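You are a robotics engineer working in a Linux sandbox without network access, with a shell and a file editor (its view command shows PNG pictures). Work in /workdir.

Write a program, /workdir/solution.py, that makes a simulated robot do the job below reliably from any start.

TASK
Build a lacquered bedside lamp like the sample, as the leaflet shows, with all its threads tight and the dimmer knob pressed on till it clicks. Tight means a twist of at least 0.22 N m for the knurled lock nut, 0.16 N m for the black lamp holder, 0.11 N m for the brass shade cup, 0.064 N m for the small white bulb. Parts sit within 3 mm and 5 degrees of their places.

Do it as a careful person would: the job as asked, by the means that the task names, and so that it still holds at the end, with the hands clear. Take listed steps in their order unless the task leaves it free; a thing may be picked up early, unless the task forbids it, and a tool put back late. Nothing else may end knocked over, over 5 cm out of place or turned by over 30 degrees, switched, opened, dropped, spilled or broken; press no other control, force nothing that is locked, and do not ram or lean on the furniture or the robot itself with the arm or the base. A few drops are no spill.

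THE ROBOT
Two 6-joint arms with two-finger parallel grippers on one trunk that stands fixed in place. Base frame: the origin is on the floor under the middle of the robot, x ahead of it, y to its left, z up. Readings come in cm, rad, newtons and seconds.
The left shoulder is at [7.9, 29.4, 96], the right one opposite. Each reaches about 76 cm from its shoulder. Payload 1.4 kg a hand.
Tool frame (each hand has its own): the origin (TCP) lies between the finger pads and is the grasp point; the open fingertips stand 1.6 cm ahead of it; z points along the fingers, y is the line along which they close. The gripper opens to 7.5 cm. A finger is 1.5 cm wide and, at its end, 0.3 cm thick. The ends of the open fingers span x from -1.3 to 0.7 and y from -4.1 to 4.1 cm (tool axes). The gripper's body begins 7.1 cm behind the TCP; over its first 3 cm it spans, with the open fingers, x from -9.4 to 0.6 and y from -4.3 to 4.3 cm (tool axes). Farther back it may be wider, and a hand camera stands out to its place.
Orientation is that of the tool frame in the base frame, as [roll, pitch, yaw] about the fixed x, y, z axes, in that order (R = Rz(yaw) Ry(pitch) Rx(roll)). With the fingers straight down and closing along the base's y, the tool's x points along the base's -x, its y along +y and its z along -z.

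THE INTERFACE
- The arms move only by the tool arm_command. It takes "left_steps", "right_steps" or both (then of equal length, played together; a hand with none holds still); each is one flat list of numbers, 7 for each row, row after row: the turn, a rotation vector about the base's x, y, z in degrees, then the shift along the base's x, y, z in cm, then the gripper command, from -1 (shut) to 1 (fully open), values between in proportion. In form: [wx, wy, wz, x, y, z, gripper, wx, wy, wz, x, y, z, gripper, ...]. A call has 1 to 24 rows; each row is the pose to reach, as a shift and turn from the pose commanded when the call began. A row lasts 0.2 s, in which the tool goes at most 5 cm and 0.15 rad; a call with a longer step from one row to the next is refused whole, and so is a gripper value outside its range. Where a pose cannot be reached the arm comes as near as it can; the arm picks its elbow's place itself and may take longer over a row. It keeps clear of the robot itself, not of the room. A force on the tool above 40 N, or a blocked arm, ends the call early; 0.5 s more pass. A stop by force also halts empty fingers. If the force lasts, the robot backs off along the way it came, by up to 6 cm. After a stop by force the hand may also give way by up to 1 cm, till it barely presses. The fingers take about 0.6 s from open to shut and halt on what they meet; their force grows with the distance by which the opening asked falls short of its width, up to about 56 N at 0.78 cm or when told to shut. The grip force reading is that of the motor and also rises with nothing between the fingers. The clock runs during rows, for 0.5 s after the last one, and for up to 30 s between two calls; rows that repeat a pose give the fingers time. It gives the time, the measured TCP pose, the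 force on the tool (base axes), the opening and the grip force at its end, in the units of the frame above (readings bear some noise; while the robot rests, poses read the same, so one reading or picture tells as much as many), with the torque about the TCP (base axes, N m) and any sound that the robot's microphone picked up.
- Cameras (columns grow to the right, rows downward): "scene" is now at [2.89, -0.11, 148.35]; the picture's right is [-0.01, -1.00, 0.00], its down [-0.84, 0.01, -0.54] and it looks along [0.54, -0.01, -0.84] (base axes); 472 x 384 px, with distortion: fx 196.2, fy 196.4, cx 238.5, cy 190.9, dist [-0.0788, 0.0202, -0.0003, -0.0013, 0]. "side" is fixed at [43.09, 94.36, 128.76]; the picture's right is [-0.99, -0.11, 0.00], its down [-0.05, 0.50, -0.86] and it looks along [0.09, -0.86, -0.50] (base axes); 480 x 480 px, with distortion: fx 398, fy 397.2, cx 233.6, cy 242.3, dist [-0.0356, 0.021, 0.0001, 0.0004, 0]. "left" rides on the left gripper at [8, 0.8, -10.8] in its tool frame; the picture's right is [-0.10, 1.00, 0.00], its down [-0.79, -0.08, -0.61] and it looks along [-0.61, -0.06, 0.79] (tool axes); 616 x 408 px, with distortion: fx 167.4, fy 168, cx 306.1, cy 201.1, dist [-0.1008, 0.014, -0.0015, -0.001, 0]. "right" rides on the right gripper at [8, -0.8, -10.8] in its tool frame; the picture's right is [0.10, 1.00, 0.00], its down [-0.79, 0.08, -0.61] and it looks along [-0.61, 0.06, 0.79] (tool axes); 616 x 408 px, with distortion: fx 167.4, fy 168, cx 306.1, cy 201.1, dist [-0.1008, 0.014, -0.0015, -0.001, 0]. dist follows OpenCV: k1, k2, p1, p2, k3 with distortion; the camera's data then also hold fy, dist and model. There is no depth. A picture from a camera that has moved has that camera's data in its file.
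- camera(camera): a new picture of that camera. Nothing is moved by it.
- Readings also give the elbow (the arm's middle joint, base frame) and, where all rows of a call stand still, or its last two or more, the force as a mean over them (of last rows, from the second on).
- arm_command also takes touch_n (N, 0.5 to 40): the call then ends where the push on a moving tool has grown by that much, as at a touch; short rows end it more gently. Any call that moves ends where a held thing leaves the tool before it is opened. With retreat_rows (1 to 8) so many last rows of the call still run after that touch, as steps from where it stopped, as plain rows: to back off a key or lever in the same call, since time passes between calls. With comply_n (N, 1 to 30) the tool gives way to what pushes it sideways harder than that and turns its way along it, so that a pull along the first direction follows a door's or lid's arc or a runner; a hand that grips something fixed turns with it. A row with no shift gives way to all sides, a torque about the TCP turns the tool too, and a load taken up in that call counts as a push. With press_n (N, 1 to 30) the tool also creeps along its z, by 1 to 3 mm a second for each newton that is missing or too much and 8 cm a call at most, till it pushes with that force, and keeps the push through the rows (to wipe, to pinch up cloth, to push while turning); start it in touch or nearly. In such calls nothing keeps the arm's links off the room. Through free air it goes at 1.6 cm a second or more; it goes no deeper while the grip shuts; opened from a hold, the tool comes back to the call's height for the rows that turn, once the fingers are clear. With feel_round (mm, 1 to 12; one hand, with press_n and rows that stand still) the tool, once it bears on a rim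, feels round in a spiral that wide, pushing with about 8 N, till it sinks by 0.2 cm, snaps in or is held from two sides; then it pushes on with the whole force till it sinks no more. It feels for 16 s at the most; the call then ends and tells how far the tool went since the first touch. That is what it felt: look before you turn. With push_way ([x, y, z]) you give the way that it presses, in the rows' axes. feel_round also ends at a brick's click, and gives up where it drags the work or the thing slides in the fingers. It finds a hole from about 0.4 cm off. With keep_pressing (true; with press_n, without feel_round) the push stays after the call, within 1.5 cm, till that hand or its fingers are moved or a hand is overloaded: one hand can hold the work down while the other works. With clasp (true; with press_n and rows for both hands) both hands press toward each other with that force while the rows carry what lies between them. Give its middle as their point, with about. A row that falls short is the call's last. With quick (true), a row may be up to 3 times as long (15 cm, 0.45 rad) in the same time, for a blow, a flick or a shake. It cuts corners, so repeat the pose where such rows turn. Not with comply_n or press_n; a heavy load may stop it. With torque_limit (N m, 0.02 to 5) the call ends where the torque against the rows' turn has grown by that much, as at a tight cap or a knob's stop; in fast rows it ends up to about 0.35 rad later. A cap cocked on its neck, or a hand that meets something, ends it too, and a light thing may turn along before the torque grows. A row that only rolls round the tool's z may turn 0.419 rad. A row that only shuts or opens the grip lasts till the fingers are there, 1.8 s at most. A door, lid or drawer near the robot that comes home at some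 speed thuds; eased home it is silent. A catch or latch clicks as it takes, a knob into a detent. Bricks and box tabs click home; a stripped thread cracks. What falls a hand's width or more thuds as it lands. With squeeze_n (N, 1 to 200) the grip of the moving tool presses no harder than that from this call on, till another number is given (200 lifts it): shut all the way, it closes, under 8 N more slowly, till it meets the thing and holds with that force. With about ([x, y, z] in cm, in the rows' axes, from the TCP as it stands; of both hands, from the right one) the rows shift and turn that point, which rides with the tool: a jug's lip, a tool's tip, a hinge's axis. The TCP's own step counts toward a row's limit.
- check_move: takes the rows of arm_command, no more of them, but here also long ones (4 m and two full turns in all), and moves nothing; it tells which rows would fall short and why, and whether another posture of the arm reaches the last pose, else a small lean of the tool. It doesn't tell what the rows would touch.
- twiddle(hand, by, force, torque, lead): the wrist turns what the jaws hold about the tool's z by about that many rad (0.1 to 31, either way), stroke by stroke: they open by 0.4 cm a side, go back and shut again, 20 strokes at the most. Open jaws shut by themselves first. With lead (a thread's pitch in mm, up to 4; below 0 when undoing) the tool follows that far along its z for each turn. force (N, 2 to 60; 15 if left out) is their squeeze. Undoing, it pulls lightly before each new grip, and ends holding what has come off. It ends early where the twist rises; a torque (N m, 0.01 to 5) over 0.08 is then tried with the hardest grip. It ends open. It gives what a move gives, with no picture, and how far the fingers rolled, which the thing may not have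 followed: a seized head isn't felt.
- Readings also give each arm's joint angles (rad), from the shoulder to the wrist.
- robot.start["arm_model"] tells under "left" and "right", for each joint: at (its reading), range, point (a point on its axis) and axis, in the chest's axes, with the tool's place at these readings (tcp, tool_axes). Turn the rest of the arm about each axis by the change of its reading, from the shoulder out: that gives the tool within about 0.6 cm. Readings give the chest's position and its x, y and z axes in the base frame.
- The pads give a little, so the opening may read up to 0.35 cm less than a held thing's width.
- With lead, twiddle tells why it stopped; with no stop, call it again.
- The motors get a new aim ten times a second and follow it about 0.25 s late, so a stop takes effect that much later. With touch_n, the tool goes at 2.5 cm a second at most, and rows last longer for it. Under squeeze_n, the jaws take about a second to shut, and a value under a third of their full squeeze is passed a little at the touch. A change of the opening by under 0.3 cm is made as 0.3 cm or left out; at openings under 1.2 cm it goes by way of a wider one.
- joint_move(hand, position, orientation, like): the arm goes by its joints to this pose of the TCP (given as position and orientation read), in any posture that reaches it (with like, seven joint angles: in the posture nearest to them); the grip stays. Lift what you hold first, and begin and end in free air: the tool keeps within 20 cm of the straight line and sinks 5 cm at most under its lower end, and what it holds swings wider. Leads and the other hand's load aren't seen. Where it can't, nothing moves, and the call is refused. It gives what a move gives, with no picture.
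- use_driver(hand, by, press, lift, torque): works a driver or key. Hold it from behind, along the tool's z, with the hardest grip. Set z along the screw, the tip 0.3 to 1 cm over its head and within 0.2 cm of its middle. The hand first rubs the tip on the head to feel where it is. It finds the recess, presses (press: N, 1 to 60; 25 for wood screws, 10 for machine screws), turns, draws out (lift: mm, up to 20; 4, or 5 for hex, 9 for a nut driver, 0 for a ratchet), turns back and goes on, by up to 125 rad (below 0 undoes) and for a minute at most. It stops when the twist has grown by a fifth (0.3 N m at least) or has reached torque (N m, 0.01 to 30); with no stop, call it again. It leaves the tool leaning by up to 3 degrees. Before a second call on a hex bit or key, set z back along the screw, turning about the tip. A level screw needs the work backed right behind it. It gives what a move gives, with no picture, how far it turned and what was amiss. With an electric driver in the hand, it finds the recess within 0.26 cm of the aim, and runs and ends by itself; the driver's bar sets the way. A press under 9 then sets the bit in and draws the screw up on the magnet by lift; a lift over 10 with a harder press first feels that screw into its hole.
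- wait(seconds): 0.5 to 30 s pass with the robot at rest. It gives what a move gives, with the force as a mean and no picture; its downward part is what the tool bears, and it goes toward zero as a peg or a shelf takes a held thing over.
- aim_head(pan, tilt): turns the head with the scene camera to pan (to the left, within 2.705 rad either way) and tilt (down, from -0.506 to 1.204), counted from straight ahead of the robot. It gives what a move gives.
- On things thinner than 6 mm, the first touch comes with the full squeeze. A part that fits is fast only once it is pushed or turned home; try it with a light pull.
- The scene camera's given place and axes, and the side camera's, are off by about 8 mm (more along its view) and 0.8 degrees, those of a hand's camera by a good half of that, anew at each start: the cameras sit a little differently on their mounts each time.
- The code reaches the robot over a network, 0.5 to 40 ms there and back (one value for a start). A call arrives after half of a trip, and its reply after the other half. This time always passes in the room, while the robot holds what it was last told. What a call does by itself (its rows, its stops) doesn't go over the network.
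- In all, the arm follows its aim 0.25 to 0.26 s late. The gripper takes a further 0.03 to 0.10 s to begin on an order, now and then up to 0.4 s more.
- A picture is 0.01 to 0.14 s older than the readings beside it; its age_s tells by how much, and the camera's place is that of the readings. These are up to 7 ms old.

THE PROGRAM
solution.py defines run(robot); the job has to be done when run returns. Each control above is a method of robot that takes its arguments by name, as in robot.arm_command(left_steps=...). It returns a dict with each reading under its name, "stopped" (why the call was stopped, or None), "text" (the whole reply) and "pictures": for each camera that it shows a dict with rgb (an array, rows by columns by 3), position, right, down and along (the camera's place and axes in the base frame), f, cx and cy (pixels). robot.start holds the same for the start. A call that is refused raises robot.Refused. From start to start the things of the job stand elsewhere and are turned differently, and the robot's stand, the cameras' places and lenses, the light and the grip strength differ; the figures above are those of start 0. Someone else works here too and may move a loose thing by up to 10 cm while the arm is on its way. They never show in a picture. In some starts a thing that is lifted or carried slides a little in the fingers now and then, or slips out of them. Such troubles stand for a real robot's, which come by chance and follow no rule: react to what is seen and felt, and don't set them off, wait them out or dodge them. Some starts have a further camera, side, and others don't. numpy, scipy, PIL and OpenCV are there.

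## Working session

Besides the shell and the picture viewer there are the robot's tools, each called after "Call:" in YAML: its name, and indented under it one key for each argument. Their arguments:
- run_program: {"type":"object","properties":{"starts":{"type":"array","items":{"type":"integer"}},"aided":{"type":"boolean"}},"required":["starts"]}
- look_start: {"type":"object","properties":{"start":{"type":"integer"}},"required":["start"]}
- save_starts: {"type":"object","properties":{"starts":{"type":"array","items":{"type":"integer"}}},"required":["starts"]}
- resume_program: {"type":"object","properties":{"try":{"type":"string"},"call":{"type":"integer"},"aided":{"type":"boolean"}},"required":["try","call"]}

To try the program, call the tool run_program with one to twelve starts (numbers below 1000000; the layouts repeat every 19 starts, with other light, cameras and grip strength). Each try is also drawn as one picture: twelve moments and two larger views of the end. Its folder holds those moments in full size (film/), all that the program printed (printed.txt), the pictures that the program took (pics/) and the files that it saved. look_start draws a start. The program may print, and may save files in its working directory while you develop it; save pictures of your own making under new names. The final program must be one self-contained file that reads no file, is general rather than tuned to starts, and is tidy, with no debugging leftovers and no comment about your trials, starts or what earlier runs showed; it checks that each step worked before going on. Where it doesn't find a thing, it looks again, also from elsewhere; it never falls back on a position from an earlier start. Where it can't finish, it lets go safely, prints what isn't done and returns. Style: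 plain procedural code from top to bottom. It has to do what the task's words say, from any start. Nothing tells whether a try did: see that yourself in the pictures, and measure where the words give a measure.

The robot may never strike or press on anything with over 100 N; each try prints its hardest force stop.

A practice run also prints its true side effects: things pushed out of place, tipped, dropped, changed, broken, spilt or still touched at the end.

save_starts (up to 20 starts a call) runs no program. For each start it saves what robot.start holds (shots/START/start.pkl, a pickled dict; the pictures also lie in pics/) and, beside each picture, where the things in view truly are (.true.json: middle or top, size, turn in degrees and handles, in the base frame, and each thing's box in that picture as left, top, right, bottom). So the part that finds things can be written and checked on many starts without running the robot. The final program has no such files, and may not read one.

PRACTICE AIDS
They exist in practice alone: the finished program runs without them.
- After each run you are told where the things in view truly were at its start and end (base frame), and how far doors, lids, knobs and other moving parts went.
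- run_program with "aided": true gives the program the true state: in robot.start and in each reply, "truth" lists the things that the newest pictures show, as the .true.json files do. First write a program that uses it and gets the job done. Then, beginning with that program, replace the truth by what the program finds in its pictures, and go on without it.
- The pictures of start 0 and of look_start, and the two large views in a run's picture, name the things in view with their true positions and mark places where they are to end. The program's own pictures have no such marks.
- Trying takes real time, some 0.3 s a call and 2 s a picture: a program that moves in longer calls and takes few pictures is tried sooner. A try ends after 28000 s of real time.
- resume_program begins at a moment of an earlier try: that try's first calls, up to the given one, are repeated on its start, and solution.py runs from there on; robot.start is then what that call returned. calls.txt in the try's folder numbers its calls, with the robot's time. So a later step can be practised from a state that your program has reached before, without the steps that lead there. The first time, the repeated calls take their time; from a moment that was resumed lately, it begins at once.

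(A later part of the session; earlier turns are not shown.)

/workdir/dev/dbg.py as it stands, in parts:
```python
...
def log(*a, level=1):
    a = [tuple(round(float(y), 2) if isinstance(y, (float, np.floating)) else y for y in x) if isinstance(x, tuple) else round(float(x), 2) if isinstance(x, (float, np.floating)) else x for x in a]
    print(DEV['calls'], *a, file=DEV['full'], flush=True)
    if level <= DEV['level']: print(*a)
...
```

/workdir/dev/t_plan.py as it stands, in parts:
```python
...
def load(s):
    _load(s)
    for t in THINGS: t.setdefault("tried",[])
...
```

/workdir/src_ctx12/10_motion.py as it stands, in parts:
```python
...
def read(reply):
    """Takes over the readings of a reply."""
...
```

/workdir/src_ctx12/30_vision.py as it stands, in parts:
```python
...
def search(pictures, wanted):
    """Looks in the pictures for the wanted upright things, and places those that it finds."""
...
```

```bash
cd /workdir && cat > dev/t_nut4.py <<'E'
import pickle,sys,glob,re,numpy as np
for d in sys.argv[1:]:
    txt=open(d+'/full.txt').read()
    m=re.search(r'checkpoint neck \d+ call (\d+)',txt); a=int(m.group(1))
    L=pickle.load(open(d+'/log.pkl','rb'))
    T=[r['truth'] for c,name,kw,r,_ in L if c>a and name=='camera' and kw['camera']=='scene' and r.get('truth')][0]
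    T=T['things'] if isinstance(T,dict) else T
    st=sorted([t for t in T if t['centre'][2]>76.5 and 'shade' not in t['name']],key=lambda t:t['centre'][2])
    print(d[5:],[(t['name'].split()[-1][:4],t['centre'][2],t['tilt']) for t in st])
print(T[0])
E
python3 dev/t_nut4.py runs/027_start{12,2,3,6,8} ; echo; python3 dev/t_nut4.py runs/027_start{1,11,15,4,7,9}; for s in 98 102 110 95 108 104 105 100 109 111 112 113; do echo $s $(grep -hE "pick (nut|neck)" runs/031_start$s/full.txt | awk '{print $3,$5,$6}') $(grep -hE "checkpoint (neck|nut)" runs/031_start$s/full.txt | awk '{print $9}'); done
```

```text
027_start12 [('cone', 77.4, 0), ('disc', 78.7, 0), ('bead', 80.1, 0), ('spac', 81.4, 0), ('vase', 83.4, 0), ('spac', 85.4, 0), ('bead', 86.7, 0), ('disc', 88.0, 0), ('bead', 89.4, 0), ('neck', 91.0, 0), ('nut', 93.4, 2)]
027_start2 [('cone', 77.4, 0), ('disc', 78.7, 0), ('bead', 80.1, 180), ('spac', 81.4, 0), ('vase', 83.4, 0), ('spac', 85.4, 0), ('bead', 86.7, 0), ('disc', 88.0, 0), ('bead', 89.4, 0), ('neck', 91.0, 0), ('nut', 93.4, 0)]
027_start3 [('cone', 77.4, 0), ('disc', 78.7, 0), ('bead', 80.1, 0), ('spac', 81.4, 0), ('vase', 83.4, 0), ('spac', 85.4, 0), ('bead', 86.7, 0), ('disc', 88.0, 0), ('bead', 89.4, 0), ('neck', 91.0, 0)]
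027_start6 [('cone', 77.4, 0), ('disc', 78.7, 0), ('bead', 80.1, 0), ('spac', 81.4, 0), ('vase', 83.4, 0), ('spac', 85.4, 0), ('bead', 86.7, 0), ('disc', 88.0, 0), ('bead', 89.4, 0), ('neck', 91.0, 0), ('nut', 93.3, 3)]
027_start8 [('cone', 77.4, 0), ('disc', 78.7, 0), ('bead', 80.1, 0), ('spac', 81.4, 0), ('vase', 83.4, 0), ('spac', 85.4, 0), ('bead', 86.7, 0), ('disc', 88.0, 0), ('bead', 89.4, 0), ('neck', 91.0, 0)]
{'name': 'red cone', 'centre': [45.0, 5.0, 77.4], 'size': [5.8, 5.5, 1.8], 'yaw': 117.0, 'tilt': 0, 'foot_top_z': [76.5, 78.3]}

027_start1 [('cone', 77.4, 0), ('disc', 78.7, 0), ('bead', 80.1, 0), ('spac', 81.4, 0), ('vase', 83.4, 0), ('spac', 85.4, 0), ('bead', 86.7, 0), ('disc', 88.0, 0), ('bead', 89.4, 0), ('neck', 91.0, 0), ('nut', 93.0, 0)]
027_start11 [('cone', 77.4, 0), ('disc', 78.7, 0), ('bead', 80.1, 0), ('spac', 81.4, 0), ('vase', 83.4, 0), ('spac', 85.4, 0), ('bead', 86.7, 0), ('disc', 88.0, 0), ('bead', 89.4, 0), ('neck', 91.0, 0)]
027_start15 [('cone', 77.4, 0), ('disc', 78.7, 0), ('bead', 80.1, 0), ('spac', 81.4, 0), ('vase', 83.4, 0), ('spac', 85.4, 0), ('bead', 86.7, 0), ('disc', 88.0, 0), ('bead', 89.4, 0), ('neck', 91.0, 0), ('nut', 93.1, 3)]
027_start4 [('cone', 77.4, 0), ('disc', 78.7, 0), ('bead', 80.1, 0), ('spac', 81.4, 0), ('vase', 83.4, 0), ('spac', 85.4, 0), ('bead', 86.7, 0), ('disc', 88.0, 0), ('bead', 89.4, 0), ('neck', 91.0, 0)]
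027_start7 [('cone', 77.4, 0), ('disc', 78.7, 0), ('bead', 80.1, 0), ('spac', 81.4, 0), ('vase', 83.4, 0), ('spac', 85.4, 0), ('bead', 86.7, 0), ('disc', 88.0, 0), ('bead', 89.4, 0), ('neck', 91.0, 0), ('nut', 93.4, 3)]
027_start9 [('cone', 77.4, 0), ('disc', 78.7, 0), ('bead', 80.1, 0), ('spac', 81.4, 0), ('vase', 83.4, 0), ('spac', 85.4, 0), ('bead', 86.7, 0), ('disc', 88.0, 0), ('bead', 89.4, 0), ('neck', 91.0, 0), ('nut', 93.1, 1)]
{'name': 'red cone', 'centre': [50.0, 5.1, 77.4], 'size': [5.8, 5.5, 1.8], 'yaw': 97.0, 'tilt': 0, 'foot_top_z': [76.5, 78.3]}
98 neck right 34 nut right 42 547.2 909.6
102 neck left 42 nut right 42 534.4 912.4
110 neck left 42 nut left 50 497.8 875.4
95 neck left 44 nut left 42 514.0 906.8
108 neck right 42 nut right 44 616.0 981.4
104 neck right 42 nut right 42 527.2 863.6
105 neck right 42 nut right 42 544.2 890.9
100 neck right 42 nut right 46 650.3 985.0
109 neck left 42 nut right 42 592.9 927.3
111 neck right 42 nut right 42 489.1 822.8
112 neck left 42 nut right 42 533.7 856.0
113 neck left 42 nut left 42 682.1 1023.2
```

```bash
cd /workdir && cat > dev/t_nut5.py <<'E'
import pickle,sys,glob,re,numpy as np
for d in sys.argv[1:]:
    L=pickle.load(open(d+'/log.pkl','rb'))
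    if isinstance(L,dict): continue
    rows=[]
    for c,name,kw,r,_ in L:
        if name=='camera' and r.get('truth'):
            T=r['truth']; T=T['things'] if isinstance(T,dict) else T
            g=lambda w:next((t for t in T if w in t['name'] and t['centre'][2]>76.5),None)
            n,k,cone,h=g('nut'),g('neck'),g('cone'),g('holder')
            if n and k and cone and n['centre'][2]<93.05: rows.append((c,n['centre'][2],n['yaw'],k['yaw'],cone['yaw'],k['centre'][2],h and h['centre'][2]))
    if not rows: print(d,'none'); continue
    un=lambda i:np.r_[0,np.cumsum([(p[i]-q[i]+120)%360-120 for p,q in zip(rows,rows[1:])])]
    th,nk,cn=un(2),np.r_[0,np.cumsum([(p[3]-q[3]+180)%360-180 for p,q in zip(rows,rows[1:])])],un(4)
    out=[];last=None
    for r,a,b,c in zip(rows,th,nk,cn):
        key=(int(a-c),int(b-c),int(c),r[5])
        if key!=last and (a>1900 or '-a' in d): out.append(f"{r[0]}{'h' if r[6] else ''}:{key}")
        last=key
    print(d[5:],*out[:14],'...',out[-1] if out else '')
    print('    neck early',[int(b-c) for a,b,c in zip(th,nk,cn) if a<1900][::2])
E
python3 dev/t_nut5.py runs/024_start* runs/021_start0 runs/027_start{12,2,1,11}
```

```text
024_start0 470:(1921, -78, 3, 91.0) 472:(1921, -87, 3, 91.0) 476:(2029, -87, 3, 91.0) 478:(2029, -105, 3, 91.0) 482:(2083, -104, 3, 91.0) 515:(2152, -84, 4, 91.0) 558:(2209, -41, 18, 90.9) 599:(2241, -10, 29, 90.9) 655h:(2241, -10, 32, 90.9) 697h:(2242, -10, 32, 90.9) 734h:(2241, -11, 33, 90.9) 834h:(2242, -10, 32, 90.9) 885h:(2241, -11, 33, 90.9) 903h:(2242, -10, 46, 90.9) ... 1017h:(2241, -10, 142, 90.9)
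    neck early [0, 0, 0, 0, 0, -3, -3, -5, -5, -7, -9, -11, -14, -19, -23, -36, -44, -50, -67, -78]
024_start13 520:(1916, -390, 1, 91.0) 522:(1916, -428, 1, 91.0) 526:(1971, -428, 1, 91.0) 539:(1971, -427, 1, 91.0) 554:(2041, -422, 1, 91.0) 572:(2066, -409, 2, 91.0) 715h:(2066, -410, 3, 91.0) 816h:(2065, -410, 9, 91.0) 822h:(2066, -410, 34, 91.0) 982h:(2065, -410, 34, 91.0) 1003h:(2066, -410, 34, 91.0) 1051h:(2066, -409, 43, 91.0) ... 1051h:(2066, -409, 43, 91.0)
    neck early [0, 0, 0, -13, -13, -13, -13, -13, -13, -13, -13, -13, -13, -13, -19, -37, -48, -59, -80, -92, -122, -133, -164, -194, -226, -253, -282, -312, -352]
024_start14 748:(1932, -39, 0, 91.0) 750:(1933, -51, 0, 91.0) 754:(2042, -51, 0, 91.0) 756:(2042, -66, 0, 91.0) 760:(2095, -65, 0, 91.0) 798:(2128, -48, 3, 91.0) 802:(2129, -48, 3, 91.0) 877h:(2128, -48, 3, 91.0) 928h:(2128, -49, 4, 91.0) 932h:(2128, -48, 4, 91.0) 966h:(2128, -49, 4, 91.0) 1008h:(2128, -48, 4, 91.0) 1014h:(2128, -49, 4, 91.0) 1032h:(2128, -48, 7, 91.0) ... 1385h:(2128, -48, 143, 91.0)
    neck early [0, 0, 0, 0, 0, 0, 0, -2, -2, -3, -3, -4, -6, -7, -10, -15, -20, -28, -39]
024_start15 514:(1916, -44, 9, 91.0) 520:(2024, -44, 9, 91.0) 522:(2024, -63, 9, 91.0) 526:(2077, -63, 10, 91.0) 528:(2078, -63, 10, 91.0) 569:(2128, -41, 15, 91.0) 637h:(2128, -41, 19, 91.0) 643h:(2128, -41, 20, 91.0) 649h:(2128, -41, 21, 91.0) 655h:(2128, -41, 22, 91.0) 661h:(2128, -41, 23, 91.0) 667h:(2128, -41, 25, 91.0) 698h:(2128, -41, 27, 91.0) 810h:(2127, -42, 28, 91.0) ... 1019h:(2128, -41, 58, 91.0)
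    neck early [0, 0, 0, 0, 0, 0, -1, -2, -1, -2, -2, -2, -3, -4, -6, -7, -13, -25, -31, -38]
024_start16 560:(1939, -142, 0, 91.0) 562:(1939, -162, 0, 91.0) 566:(2048, -162, 0, 91.0) 568:(2048, -172, 0, 91.0) 572:(2102, -171, 0, 91.0) 608:(2137, -154, 4, 91.0) 669h:(2137, -154, 5, 91.0) 675h:(2138, -154, 6, 91.0) 699h:(2137, -155, 8, 91.0) 867h:(2137, -154, 32, 91.0) 1055h:(2137, -155, 37, 91.0) 1061h:(2137, -154, 37, 91.0) 1067h:(2137, -155, 41, 91.0) 1073h:(2137, -154, 44, 91.0) ... 1094h:(2136, -155, 45, 91.0)
    neck early [0, 0, 0, 0, -10, -19, -24, -25, -36, -46, -53, -57, -61, -72, -79, -90, -92, -99, -120, -132]
024_start17 582:(1976, -145, 0, 91.0) 584:(1976, -153, 0, 91.0) 588:(2084, -153, 0, 91.0) 590:(2084, -187, 0, 91.0) 594:(2137, -186, 0, 91.0) 629:(2161, -174, 3, 91.0) 843h:(2162, -173, 2, 91.0) 855h:(2161, -174, 3, 91.0) 861h:(2162, -173, 2, 91.0) 879h:(2161, -174, 13, 91.0) 928h:(2162, -173, 12, 91.0) 931h:(2162, -174, 12, 91.0) 934h:(2161, -174, 12, 91.0) 979h:(2162, -174, 12, 91.0) ... 997h:(2162, -173, 18, 91.0)
    neck early [0, 0, 0, 0, 0, 0, -1, -2, -3, -6, -11, -22, -30, -41, -49, -64, -73, -83, -101, -118]
024_start18 493:(1936, -157, 1, 91.0) 495:(1936, -189, 1, 91.0) 499:(2044, -189, 1, 91.0) 501:(2044, -221, 1, 91.0) 505:(2098, -221, 1, 91.0) 539:(2136, -205, 4, 91.0) 634h:(2137, -204, 4, 91.0) 671h:(2136, -205, 5, 91.0) 779h:(2136, -205, 6, 91.0) 791h:(2136, -205, 28, 91.0) 793h:(2136, -205, 19, 91.0) 863h:(2136, -205, 60, 91.0) 865h:(2136, -205, 59, 91.0) 884h:(2135, -205, 60, 91.0) ... 1009h:(2136, -205, 69, 91.0)
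    neck early [0, 0, 0, -2, -2, -3, -3, -5, -10, -18, -31, -39, -47, -63, -79, -89, -109, -118, -142, -157]
024_start5 601:(1929, -49, 2, 91.0) 603:(1929, -57, 2, 91.0) 607:(2037, -57, 2, 91.0) 609:(2037, -63, 2, 91.0) 613:(2090, -63, 2, 91.0) 615:(2091, -63, 2, 91.0) 650:(2141, -47, 5, 91.0) 707h:(2140, -47, 6, 91.0) 792h:(2141, -47, 6, 91.0) 847h:(2140, -47, 6, 91.0) 853h:(2141, -47, 6, 91.0) 859h:(2140, -47, 8, 91.0) 865h:(2140, -47, 9, 91.0) 871h:(2140, -48, 10, 91.0) ... 1079h:(2140, -47, 32, 91.0)
    neck early [0, 0, 0, 0, 0, 0, 1, 1, 1, 0, 1, 0, 0, -3, -9, -20, -24, -25, -32, -39]
021_start0 439:(1917, -72, 0, 91.0) 442:(2012, -84, 0, 91.0) 445:(2097, -103, 0, 91.0) 448:(2120, -101, 0, 91.0) 451:(2122, -99, 0, 91.0) 454:(2123, -98, 0, 91.0) 466:(2124, -97, 0, 91.0) 472:(2126, -95, 0, 91.0) 478:(2129, -92, 0, 91.0) 484:(2132, -89, 1, 91.0) 490:(2134, -87, 11, 91.0) 533h:(2134, -88, 11, 91.0) 594h:(2134, -87, 11, 91.0) 600h:(2135, -87, 11, 91.0) ... 697h:(2128, -92, 46, 91.0)
    neck early [0, 0, 0, 0, 0, -4, -5, -5, -8, -11, -15, -24, -35, -52]
027_start12 515:(2006, -173, 0, 91.0) 517:(2006, -184, 0, 91.0) 521:(2060, -183, 0, 91.0) 560:(2129, -152, 2, 90.9) 573:(2154, -137, 3, 90.9) 650h:(2155, -136, 3, 90.9) 698h:(2154, -137, 4, 90.9) 752h:(2155, -136, 3, 90.9) 772h:(2154, -136, 3, 90.9) 782h:(2154, -137, 3, 90.9) 931h:(2154, -136, 3, 91.0) 933h:(2154, -137, 4, 91.0) 939h:(2154, -137, 4, 90.9) ... 939h:(2154, -137, 4, 90.9)
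    neck early [0, 0, 0, -4, -12, -20, -28, -34, -34, -46, -58, -64, -69, -88, -96, -100, -106, -132, -141, -164, -173]
027_start2 568:(1974, -192, 0, 91.0) 570:(1974, -228, 0, 91.0) 574:(2082, -228, 0, 91.0) 576:(2082, -242, 0, 91.0) 580:(2135, -241, 0, 91.0) 619:(2204, -208, 2, 90.9) 631:(2225, -194, 3, 90.9) 935h:(2225, -194, 4, 90.9) 1021h:(2224, -194, 4, 90.9) 1133h:(2225, -194, 3, 90.9) 1182h:(2224, -195, 4, 90.9) ... 1182h:(2224, -195, 4, 90.9)
    neck early [0, 0, 0, -3, -9, -13, -13, -26, -37, -44, -48, -56, -72, -78, -85, -111, -122, -150, -158, -192]
027_start1 558:(1926, -125, 2, 91.0) 560:(1926, -151, 2, 91.0) 564:(2034, -151, 2, 91.0) 566:(2034, -160, 2, 91.0) 570:(2087, -160, 2, 91.0) 600:(2130, -146, 3, 91.0) 736h:(2130, -146, 4, 91.0) 827h:(2131, -145, 3, 91.0) 1024h:(2131, -146, 3, 91.0) 1030h:(2131, -145, 3, 91.0) ... 1030h:(2131, -145, 3, 91.0)
    neck early [0, -1, -1, -1, -3, -7, -8, -10, -12, -13, -13, -21, -26, -30, -33, -41, -53, -65, -88, -105]
027_start11 502:(1969, -175, 0, 91.0) 504:(1969, -204, 0, 91.0) 508:(2076, -204, 0, 91.0) 510:(2076, -222, 0, 91.0) 514:(2130, -221, 0, 91.0) 542:(2170, -209, 1, 91.0) 546:(2169, -210, 2, 91.0) 679h:(2169, -210, 3, 91.0) 871h:(2170, -209, 4, 91.0) 979h:(2169, -210, 5, 91.0) ... 979h:(2169, -210, 5, 91.0)
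    neck early [0, 0, 0, -2, -5, -8, -11, -15, -21, -23, -27, -34, -53, -61, -69, -91, -102, -125, -146, -175]
```

```bash
cd /workdir; ls; wc -l src/*; cat dev/build.py; cat dev/m5.py
```

```text
dev
pics
runs
shots
solution.py
src
src_ctx10
src_ctx12
src_ctx5
src_ctx8
src_ctx9
start0
v
   119 src/10_motion.py
   244 src/20_belief.py
   557 src/30_vision.py
   302 src/40_moves.py
   421 src/50_pick.py
   476 src/60_build.py
  2119 total
"""python3 dev/build.py [main.py] : dev build with that main; without: the final build"""
import sys, glob, re
src=''.join(open(f).read() for f in sorted(glob.glob('/workdir/src/*.py')))
if len(sys.argv)>1:
    src+=open('/workdir/dev/dbg.py').read()+'\n'+open(sys.argv[1]).read()
else:
    src=''.join(l for l in src.splitlines(True) if not l.rstrip().endswith('#D'))
compile(src,'solution.py','exec')
open('/workdir/solution.py','w').write(src)
full_run = run
def run(robot):
    robot = wrap(robot); DEV['save'] = True; DEV['level'] = 0; DEV['probe'] = bool(robot.start.get('truth'))
    try: full_run(robot)
    finally:
        log('end', STATE['reply']['t'], 'real', round(time.time() - DEV['t0']), level=0); dump()
```

```bash
cd /workdir; cat src/10_motion.py src/20_belief.py
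```

```text
import contextlib

import cv2
import numpy as np
from scipy.optimize import linear_sum_assignment
from scipy.spatial.transform import Rotation

# ---------------------------------------------------------------- geometry

UP = np.array([0.0, 0.0, 1.0])


def turn(vector):
    return cv2.Rodrigues(np.asarray(vector, float))[0]


def turn_of(matrix):
    return Rotation.from_matrix(matrix).as_rotvec()


def frame(position=(0, 0, 0), rotation=np.eye(3)):
    result = np.eye(4)
    result[:3, :3], result[:3, 3] = rotation, position
    return result


def turn_about(point, vector):
    rotation = turn(vector)
    return frame(point - rotation @ point, rotation)


def apply(pose, points):
    return np.asarray(points) @ pose[:3, :3].T + pose[:3, 3]


def raised(pose, height):
    return frame(height * UP) @ pose


def level_way(heading):
    return np.array([np.cos(np.radians(heading)), np.sin(np.radians(heading)), 0])


def heading_of(way):
    return np.degrees(np.arctan2(way[1], way[0]))


def wrapped(angle):
    return (angle + 180) % 360 - 180


def hand_pose(position, tilt, heading):
    """Tool frame with level jaws whose fingers lean from straight down toward the heading."""
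    rotation = Rotation.from_euler("ZY", [heading, -tilt], degrees=True).as_matrix()
    return frame(position, rotation @ np.diag([-1.0, 1.0, -1.0]))


# ---------------------------------------------------------------- arm model

HANDS = ("left", "right")
JOINTS = [0, 1, 3, 4, 5, 6]
FRICTION = np.array([0.006, 0.017, 0.016, 0.020, 0.012, 0.012])
GEAR_PLAY = 0.002
ARM = {}
STATE = {}
BELIEF = {}


def chain(hand, q, stand=np.eye(4)):
    """Tool frame, joint axes and points on them for the joint angles q."""
    arm = ARM[hand]
    pose = stand @ arm["chest"]
    axes, points = np.zeros((6, 3)), np.zeros((6, 3))
    for k in range(6):
        axes[k], points[k] = pose[:3, :3] @ arm["axis"][k], apply(pose, arm["point"][k])
        pose = pose @ turn_about(arm["point"][k], arm["axis"][k] * (q[k] - arm["at"][k]))
    return pose @ arm["tool"], axes, points


def solve(hand, goal, q, stand=np.eye(4), offset=0.0, margin=0.0):
    """Joint angles near q that put the tool at the goal frame, or None."""
    low, high = ARM[hand]["range"].T
    for _ in range(25):
        tool, axes, points = chain(hand, q + offset, stand)
        error = np.r_[goal[:3, 3] - tool[:3, 3], 20 * turn_of(goal[:3, :3] @ tool[:3, :3].T)]
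        if np.linalg.norm(error) < 0.002:
            return q
        jacobian = np.c_[np.cross(axes, tool[:3, 3] - points), 20 * axes].T
        step = np.linalg.solve(jacobian.T @ jacobian + 0.2 * np.eye(6), jacobian.T @ error)
        q = np.clip(q + step / max(1, np.abs(step).max() / 0.5), low + margin, high - margin)
    return None


def read(reply):
    """Takes over the readings of a reply."""
    STATE["reply"] = reply
    STATE["heard"] += str(reply.get("heard") or "")
    for hand, arm in ARM.items():
        rotation = Rotation.from_euler("xyz", reply[hand + "_orientation"]).as_matrix()
        coarse = np.array(reply[hand + "_joint angles"])[JOINTS]
        fine = solve(hand, frame(reply[hand + "_position"], rotation), coarse)
        motor = coarse if fine is None else fine
        arm["way"] = np.clip(arm["way"] + (motor - arm["motor"]) / GEAR_PLAY, -1, 1)
        arm["motor"], arm["width"] = motor, reply[hand + "_width"]


def set_up_arms(robot):
    STATE.update(robot=robot, heard="", busy="left", retries=0, chance=np.random.default_rng(0))
    start = robot.start
    for hand in HANDS:
        model = start["arm_model"][hand]
        at, axis = np.array(model["at"])[JOINTS], np.array(model["axis"])[JOINTS]
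        ARM[hand] = dict(
            at=at, axis=axis / np.linalg.norm(axis, axis=1, keepdims=True),
            point=np.array(model["point"])[JOINTS], range=np.array(model["range"])[JOINTS],
            chest=frame(start["chest position"], np.array(start["chest axes"]).T),
            tool=frame(model["tcp"], Rotation.from_matrix(np.array(model["tool_axes"]).T).as_matrix()),
            motor=at, command=at, way=np.zeros(6), grip=1.0, friction=np.array([FRICTION, FRICTION]))
    read(start)


# ---------------------------------------------------------------- what is known of the robot and the things

def value(name):
    return BELIEF["mean"][BELIEF["names"] == name]


def drop_unknown(name):
    keep = BELIEF["names"] != name
    BELIEF.update(names=BELIEF["names"][keep], mean=BELIEF["mean"][keep], cov=BELIEF["cov"][np.ix_(keep, keep)])


def add_unknown(name, sigma, mean=0.0):
    """Adds six numbers that the pictures are to tell, or starts them afresh."""
    drop_unknown(name)
    cov = np.pad(BELIEF["cov"], (0, 6))
    cov[-6:, -6:] = np.diag((np.asarray(sigma, float) + 1e-4) ** 2)
    BELIEF.update(names=np.r_[BELIEF["names"], [name] * 6], mean=np.r_[BELIEF["mean"], np.zeros(6) + mean], cov=cov)


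def loosen(name, sigma):
    """Allows for a change of about sigma in an unknown since it was last seen."""
    chosen = BELIEF["names"] == name
    BELIEF["cov"][chosen, chosen] += np.square(sigma)


def reset_belief():
    STATE.update(postures=0, calibrated=False, clutter=[])
    THINGS.clear()
    BELIEF.update(names=np.array([], str), mean=np.zeros(0), cov=np.zeros((0, 0)))
    add_unknown("scene mount", [0.8, 0.8, 1.2, 0.015, 0.015, 0.015])
    for hand in HANDS:
        ARM[hand]["wobble"] = None
        add_unknown(hand + " offset", [0.02, 0.02, 0.02, 0.04, 0.04, 0.04])
        add_unknown(hand + " play", [0.001] * 6, [-0.002, -0.0005, 0, -0.001, -0.0015, -0.001])
        add_unknown(hand + " sag", [0, 0.001, 0.001, 0.004, 0.004, 0.004], [0, 0.001, 0.001, 0.004, 0.005, 0.005])
        add_unknown(hand + " stand", [0.8, 0.8, 1.0, 0.012, 0.012, 0.005])
        add_unknown(hand + " mount", [0.5, 0.5, 0.5, 0.01, 0.01, 0.01])


def nudged(pose, name):
    """The pose, shifted and turned about its own origin by the unknown of that name."""
    six = value(name)
    return frame(pose[:3, 3] + six[:3], turn(six[3:]) @ pose[:3, :3])


def twists(name, point, axes=np.eye(3)):
    """How space moves for a small change of each unknown, if the named one shifts and turns it at the point."""
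    result = np.zeros((6, len(BELIEF["mean"])))
    result[:, BELIEF["names"] == name] = np.block([[axes, np.cross(point, axes.T).T], [0 * axes, axes]])
    return result


def stand_of(hand):
    shoulder = frame(apply(ARM[hand]["chest"], ARM[hand]["point"][0]))
    return nudged(shoulder, hand + " stand") @ np.linalg.inv(shoulder)


def error_terms(hand, q, way):
    """The weights with which the unknowns of an arm add to its joint readings."""
    tool, axes, points = chain(hand, q)
    load = np.zeros(6)
    for mass, place, joints in ((1.4, points[1:3].mean(0), 2), (1.0, points[2:4].mean(0), 3),
                                (0.9, points[4], 4), (0.8, apply(tool, [0, 0, -9]), 6)):
        load[:joints] -= 0.098 * mass * (np.cross(place - points, UP) * axes).sum(1)[:joints]
    return {hand + " offset": np.ones(6), hand + " play": way, hand + " sag": load}


def joint_error(terms):
    return sum(value(name) * weight for name, weight in terms.items())


def posture(hand):
    """All that tells where an arm is now. Each new posture has a small error of its own, its wobble."""
    arm = ARM[hand]
    if arm["wobble"] is None or np.abs(arm["motor"] - arm["wobble at"]).max() > 0.1:
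        STATE["postures"] += 1
        arm["wobble"], arm["wobble at"] = f"wobble {STATE['postures']}", arm["motor"]
        add_unknown(arm["wobble"], [0.001, 0.0007, 0.0007, 0.0012, 0.0015, 0.0012])
    terms = {**error_terms(hand, arm["motor"], arm["way"]), arm["wobble"]: np.ones(6)}
    return dict(motor=arm["motor"], width=arm["width"], terms=terms)


def forget_wobbles():
    for name in set(BELIEF["names"]) - {arm["wobble"] for arm in ARM.values()}:
        if name.startswith("wobble"):
            drop_unknown(name)


def true_tool(hand, state):
    """The true tool frame in that posture, and how the unknowns move it."""
    tool, axes, points = chain(hand, state["motor"] + joint_error(state["terms"]), stand_of(hand))
    motion = twists(hand + " stand", points[0])
    for name, weight in state["terms"].items():
        motion[:, BELIEF["names"] == name] = np.c_[np.cross(points, axes), axes].T * weight
    return tool, motion


def tool_now(hand):
    return true_tool(hand, posture(hand))[0]


def reach(hand, goal, seed, margin=0.04):
    """The motor angles near the seed that truly put the tool at the goal frame, or None."""
    for _ in range(2):
        if seed is not None:
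            seed = solve(hand, goal, seed, stand_of(hand), joint_error(error_terms(hand, seed, 0)), margin)
    return seed


# ---------------------------------------------------------------- the parts

TABLE = 74.0
# Colour and outline of each kind of thing: convex pieces, each as (radius, height) pairs about the thing's axis.
KINDS = {
    "cone": ("red", [[(2.93, 0), (2.88, 0.7), (2.33, 1.24), (1.39, 1.79)]]),
    "disc": ("yellow", [[(2.39, 0), (2.41, 0.8)]]),
    "spacer": ("yellow", [[(1.29, 0), (1.28, 0.72)]]),
    "vase": ("black", [[(1.64, 0), (2.76, 0.67), (2.76, 1.77), (1.36, 3.16)]]),
    "neck": ("green", [[(1.85, 0), (1.86, 0.72), (1.57, 1.07), (0.99, 1.37)]]),
    "nut": ("yellow", [[(1.5, 0), (1.5, 0.8)]]),
    "holder": ("black", [[(1.55, 0), (1.6, 1.15)], [(1.2, 1.15), (1.16, 3.3)]]),
    "cup": ("yellow", [[(2.84, 0), (2.82, 1.32)]]),
    "bulb": ("white", [[(0.7, 1.5), (1.2, 2.5), (1.33, 3.4), (1.3, 4.4), (1.0, 5.2), (0.5, 5.6)], [(0.58, 0), (0.58, 1.5)]]),
    "shade": ("yellow", [[(2.51, 0), (2.56, 7.7)]]),
    "knob": ("yellow", [[(1.03, 0), (0.98, 1.1)]]),
    "pin": ("grey", [[(0.3, 0), (0.3, 0.65)]]),
    "crown": ("black", [[(2.82, 0.7), (2.89, 1.38), (2.37, 1.73), (1.42, 2.08)], [(2.2, 0), (2.2, 0.7)]]),
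    "base": ("red", [[(6.68, 0), (6.76, 1.67), (6.09, 2.28), (4.5, 2.51)], [(0.5, 2.6), (0.5, 19.5)]]),
    "sample": ("red", [[(6.68, 0), (6.76, 1.67), (6.09, 2.28), (4.5, 2.51)], [(2.9, 2.6), (2.9, 31.0)]]),
}
KINDS.update({colour + " bead": (colour, [[(1.29, 0), (1.82, 0.21), (2.06, 0.82), (2.04, 1.17), (1.81, 1.45), (1.01, 1.77)]])
              for colour in ("red", "green", "blue")})
EITHER_WAY_UP = ("disc", "spacer", "red bead", "green bead", "blue bead", "nut", "cup", "shade", "knob")
# The parts in the order of building. Their levels, like all heights on the lamp, are counted from the foot of its base.
PARTS = [("cone", 2.5), ("disc", 4.3), ("green bead", 5.2), ("spacer", 7.0), ("vase", 7.8), ("spacer", 11.0), ("red bead", 11.8),
         ("disc", 13.6), ("blue bead", 14.5), ("neck", 16.3), ("nut", 17.7), ("holder", 18.75), ("cup", 20.0), ("bulb", 20.8),
         ("shade", 20.4), ("crown", 27.5), ("knob", 2.6)]
ROD_TOP, HOLDER_TOP = 19.5, 22.2
THINGS = []
CIRCLE = np.array([[np.cos(a), np.sin(a), 0] for a in np.linspace(0, 2 * np.pi, 48, endpoint=False)])
# One finger with the jaws shut, and the gripper's body, wrist and camera, as corners in the tool frame.
FINGER = np.array([[0.7, 0, 1.6], [0.7, 0.3, 1.6], [-0.5, 0, 1.6], [-0.5, 0.3, 1.6],
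                   [0.7, 0, -5], [0.7, 2.4, -5], [-5.5, 0, -4], [-5.5, 2.4, -4]])
BODY = [np.array([[x, y, z] for x, z in profile for y in (-half_width, half_width)]) for half_width, profile in (
    (4.6, [(0.8, -5), (-7, -5), (-9.4, -6.8), (-9.4, -10.1), (0.8, -10.1)]),
    (3.2, [(-1.2, -10), (-7.6, -10), (-7.6, -19), (-1.2, -19)]),
    (2.3, [(8.8, -10.4), (10.0, -12.1), (8.2, -13.5), (7.0, -11.6)]))]


def clouds(kind):
    return [np.vstack([CIRCLE * radius + UP * height for radius, height in piece]) for piece in KINDS[kind][1]]


def fingers(width):
    return [(FINGER + [0, width / 2, 0]) * [1, side, 1] for side in (1, -1)]


def lying_bulb(middle, heading):
    """The frame of the bulb as it lies on the table with the middle of its glass there and its cap toward the heading."""
    return frame([*middle[:2], TABLE + 1.3], turn(heading * UP) @ turn([0, -np.pi / 2, 0])) @ frame([0, 0, -3.6])


def upside_down(kind, pose):
    return pose @ frame(height_of(kind) * UP, turn([0, np.pi, 0]))


def put(thing, pose, sigma, on="table"):
    """Starts the estimate of a thing's pose afresh: on the table, on the lamp's base or in a hand, in the frame of that."""
    thing.update(anchor=pose, on=on)
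    add_unknown(thing["name"], sigma)


def lose(thing):
    thing.update(anchor=None, on="table")
    drop_unknown(thing["name"])


def pose_of(thing):
    return nudged(thing["anchor"], thing["name"])


def first(kind):
    return next((thing for thing in THINGS if thing["kind"] == kind), None)


def placed_things():
    return [thing for thing in THINGS if (first("base") if thing["on"] == "base" else thing)["anchor"] is not None]


def held_thing(hand):
    return next((thing for thing in THINGS if thing["on"] == hand), None)


def radius_of(kind):
    return max(radius for piece in KINDS[kind][1] for radius, _ in piece)


def height_of(kind):
    return max(height for piece in KINDS[kind][1] for _, height in piece)


def points_of(thing, pose):
    return apply(pose, np.vstack(clouds(thing["kind"])))


def carrier_of(thing, tools=None):
    """The frame of what a thing is on, now or with the tools as given, and how the unknowns move it."""
    if thing["on"] in HANDS:
        return tools[thing["on"]] if tools else true_tool(thing["on"], posture(thing["on"]))
    return room_pose(first("base")) if thing["on"] == "base" else (np.eye(4), 0)


def room_pose(thing, tools=None):
    """A thing's frame in the room, and how the unknowns move it."""
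    carrier, motion = carrier_of(thing, tools)
    pose = carrier @ pose_of(thing)
    return pose, motion + twists(thing["name"], pose[:3, 3], carrier[:3, :3])


def on_lamp(height, offset=0):
    """A point at a height over the foot of the lamp's base, on its axis or offset from that."""
    return apply(room_pose(first("base"))[0], height * UP + offset)


def off_axis(pose):
    return np.linalg.norm((pose[:3, 3] - on_lamp(0))[:2])


def obstacles(leave_out=()):
    """Everything that stands on the table, as upright cylinders: x, y, radius, and the heights of top and bottom."""
    result = list(STATE["clutter"])
    for thing in placed_things():
        if thing["on"] not in HANDS and thing["name"] not in leave_out:
            for cloud in clouds(thing["kind"]):
                points = apply(room_pose(thing)[0], cloud)
                middle = points[:, :2].mean(0)
                result.append([*middle, np.linalg.norm(points[:, :2] - middle, axis=1).max(), points[:, 2].max(), TABLE])
    return np.array(result).reshape(-1, 5)


def room_around(point, cylinders):
    return (np.linalg.norm(point[:2] - cylinders[:, :2], axis=1) - cylinders[:, 2]).min(initial=99)
```

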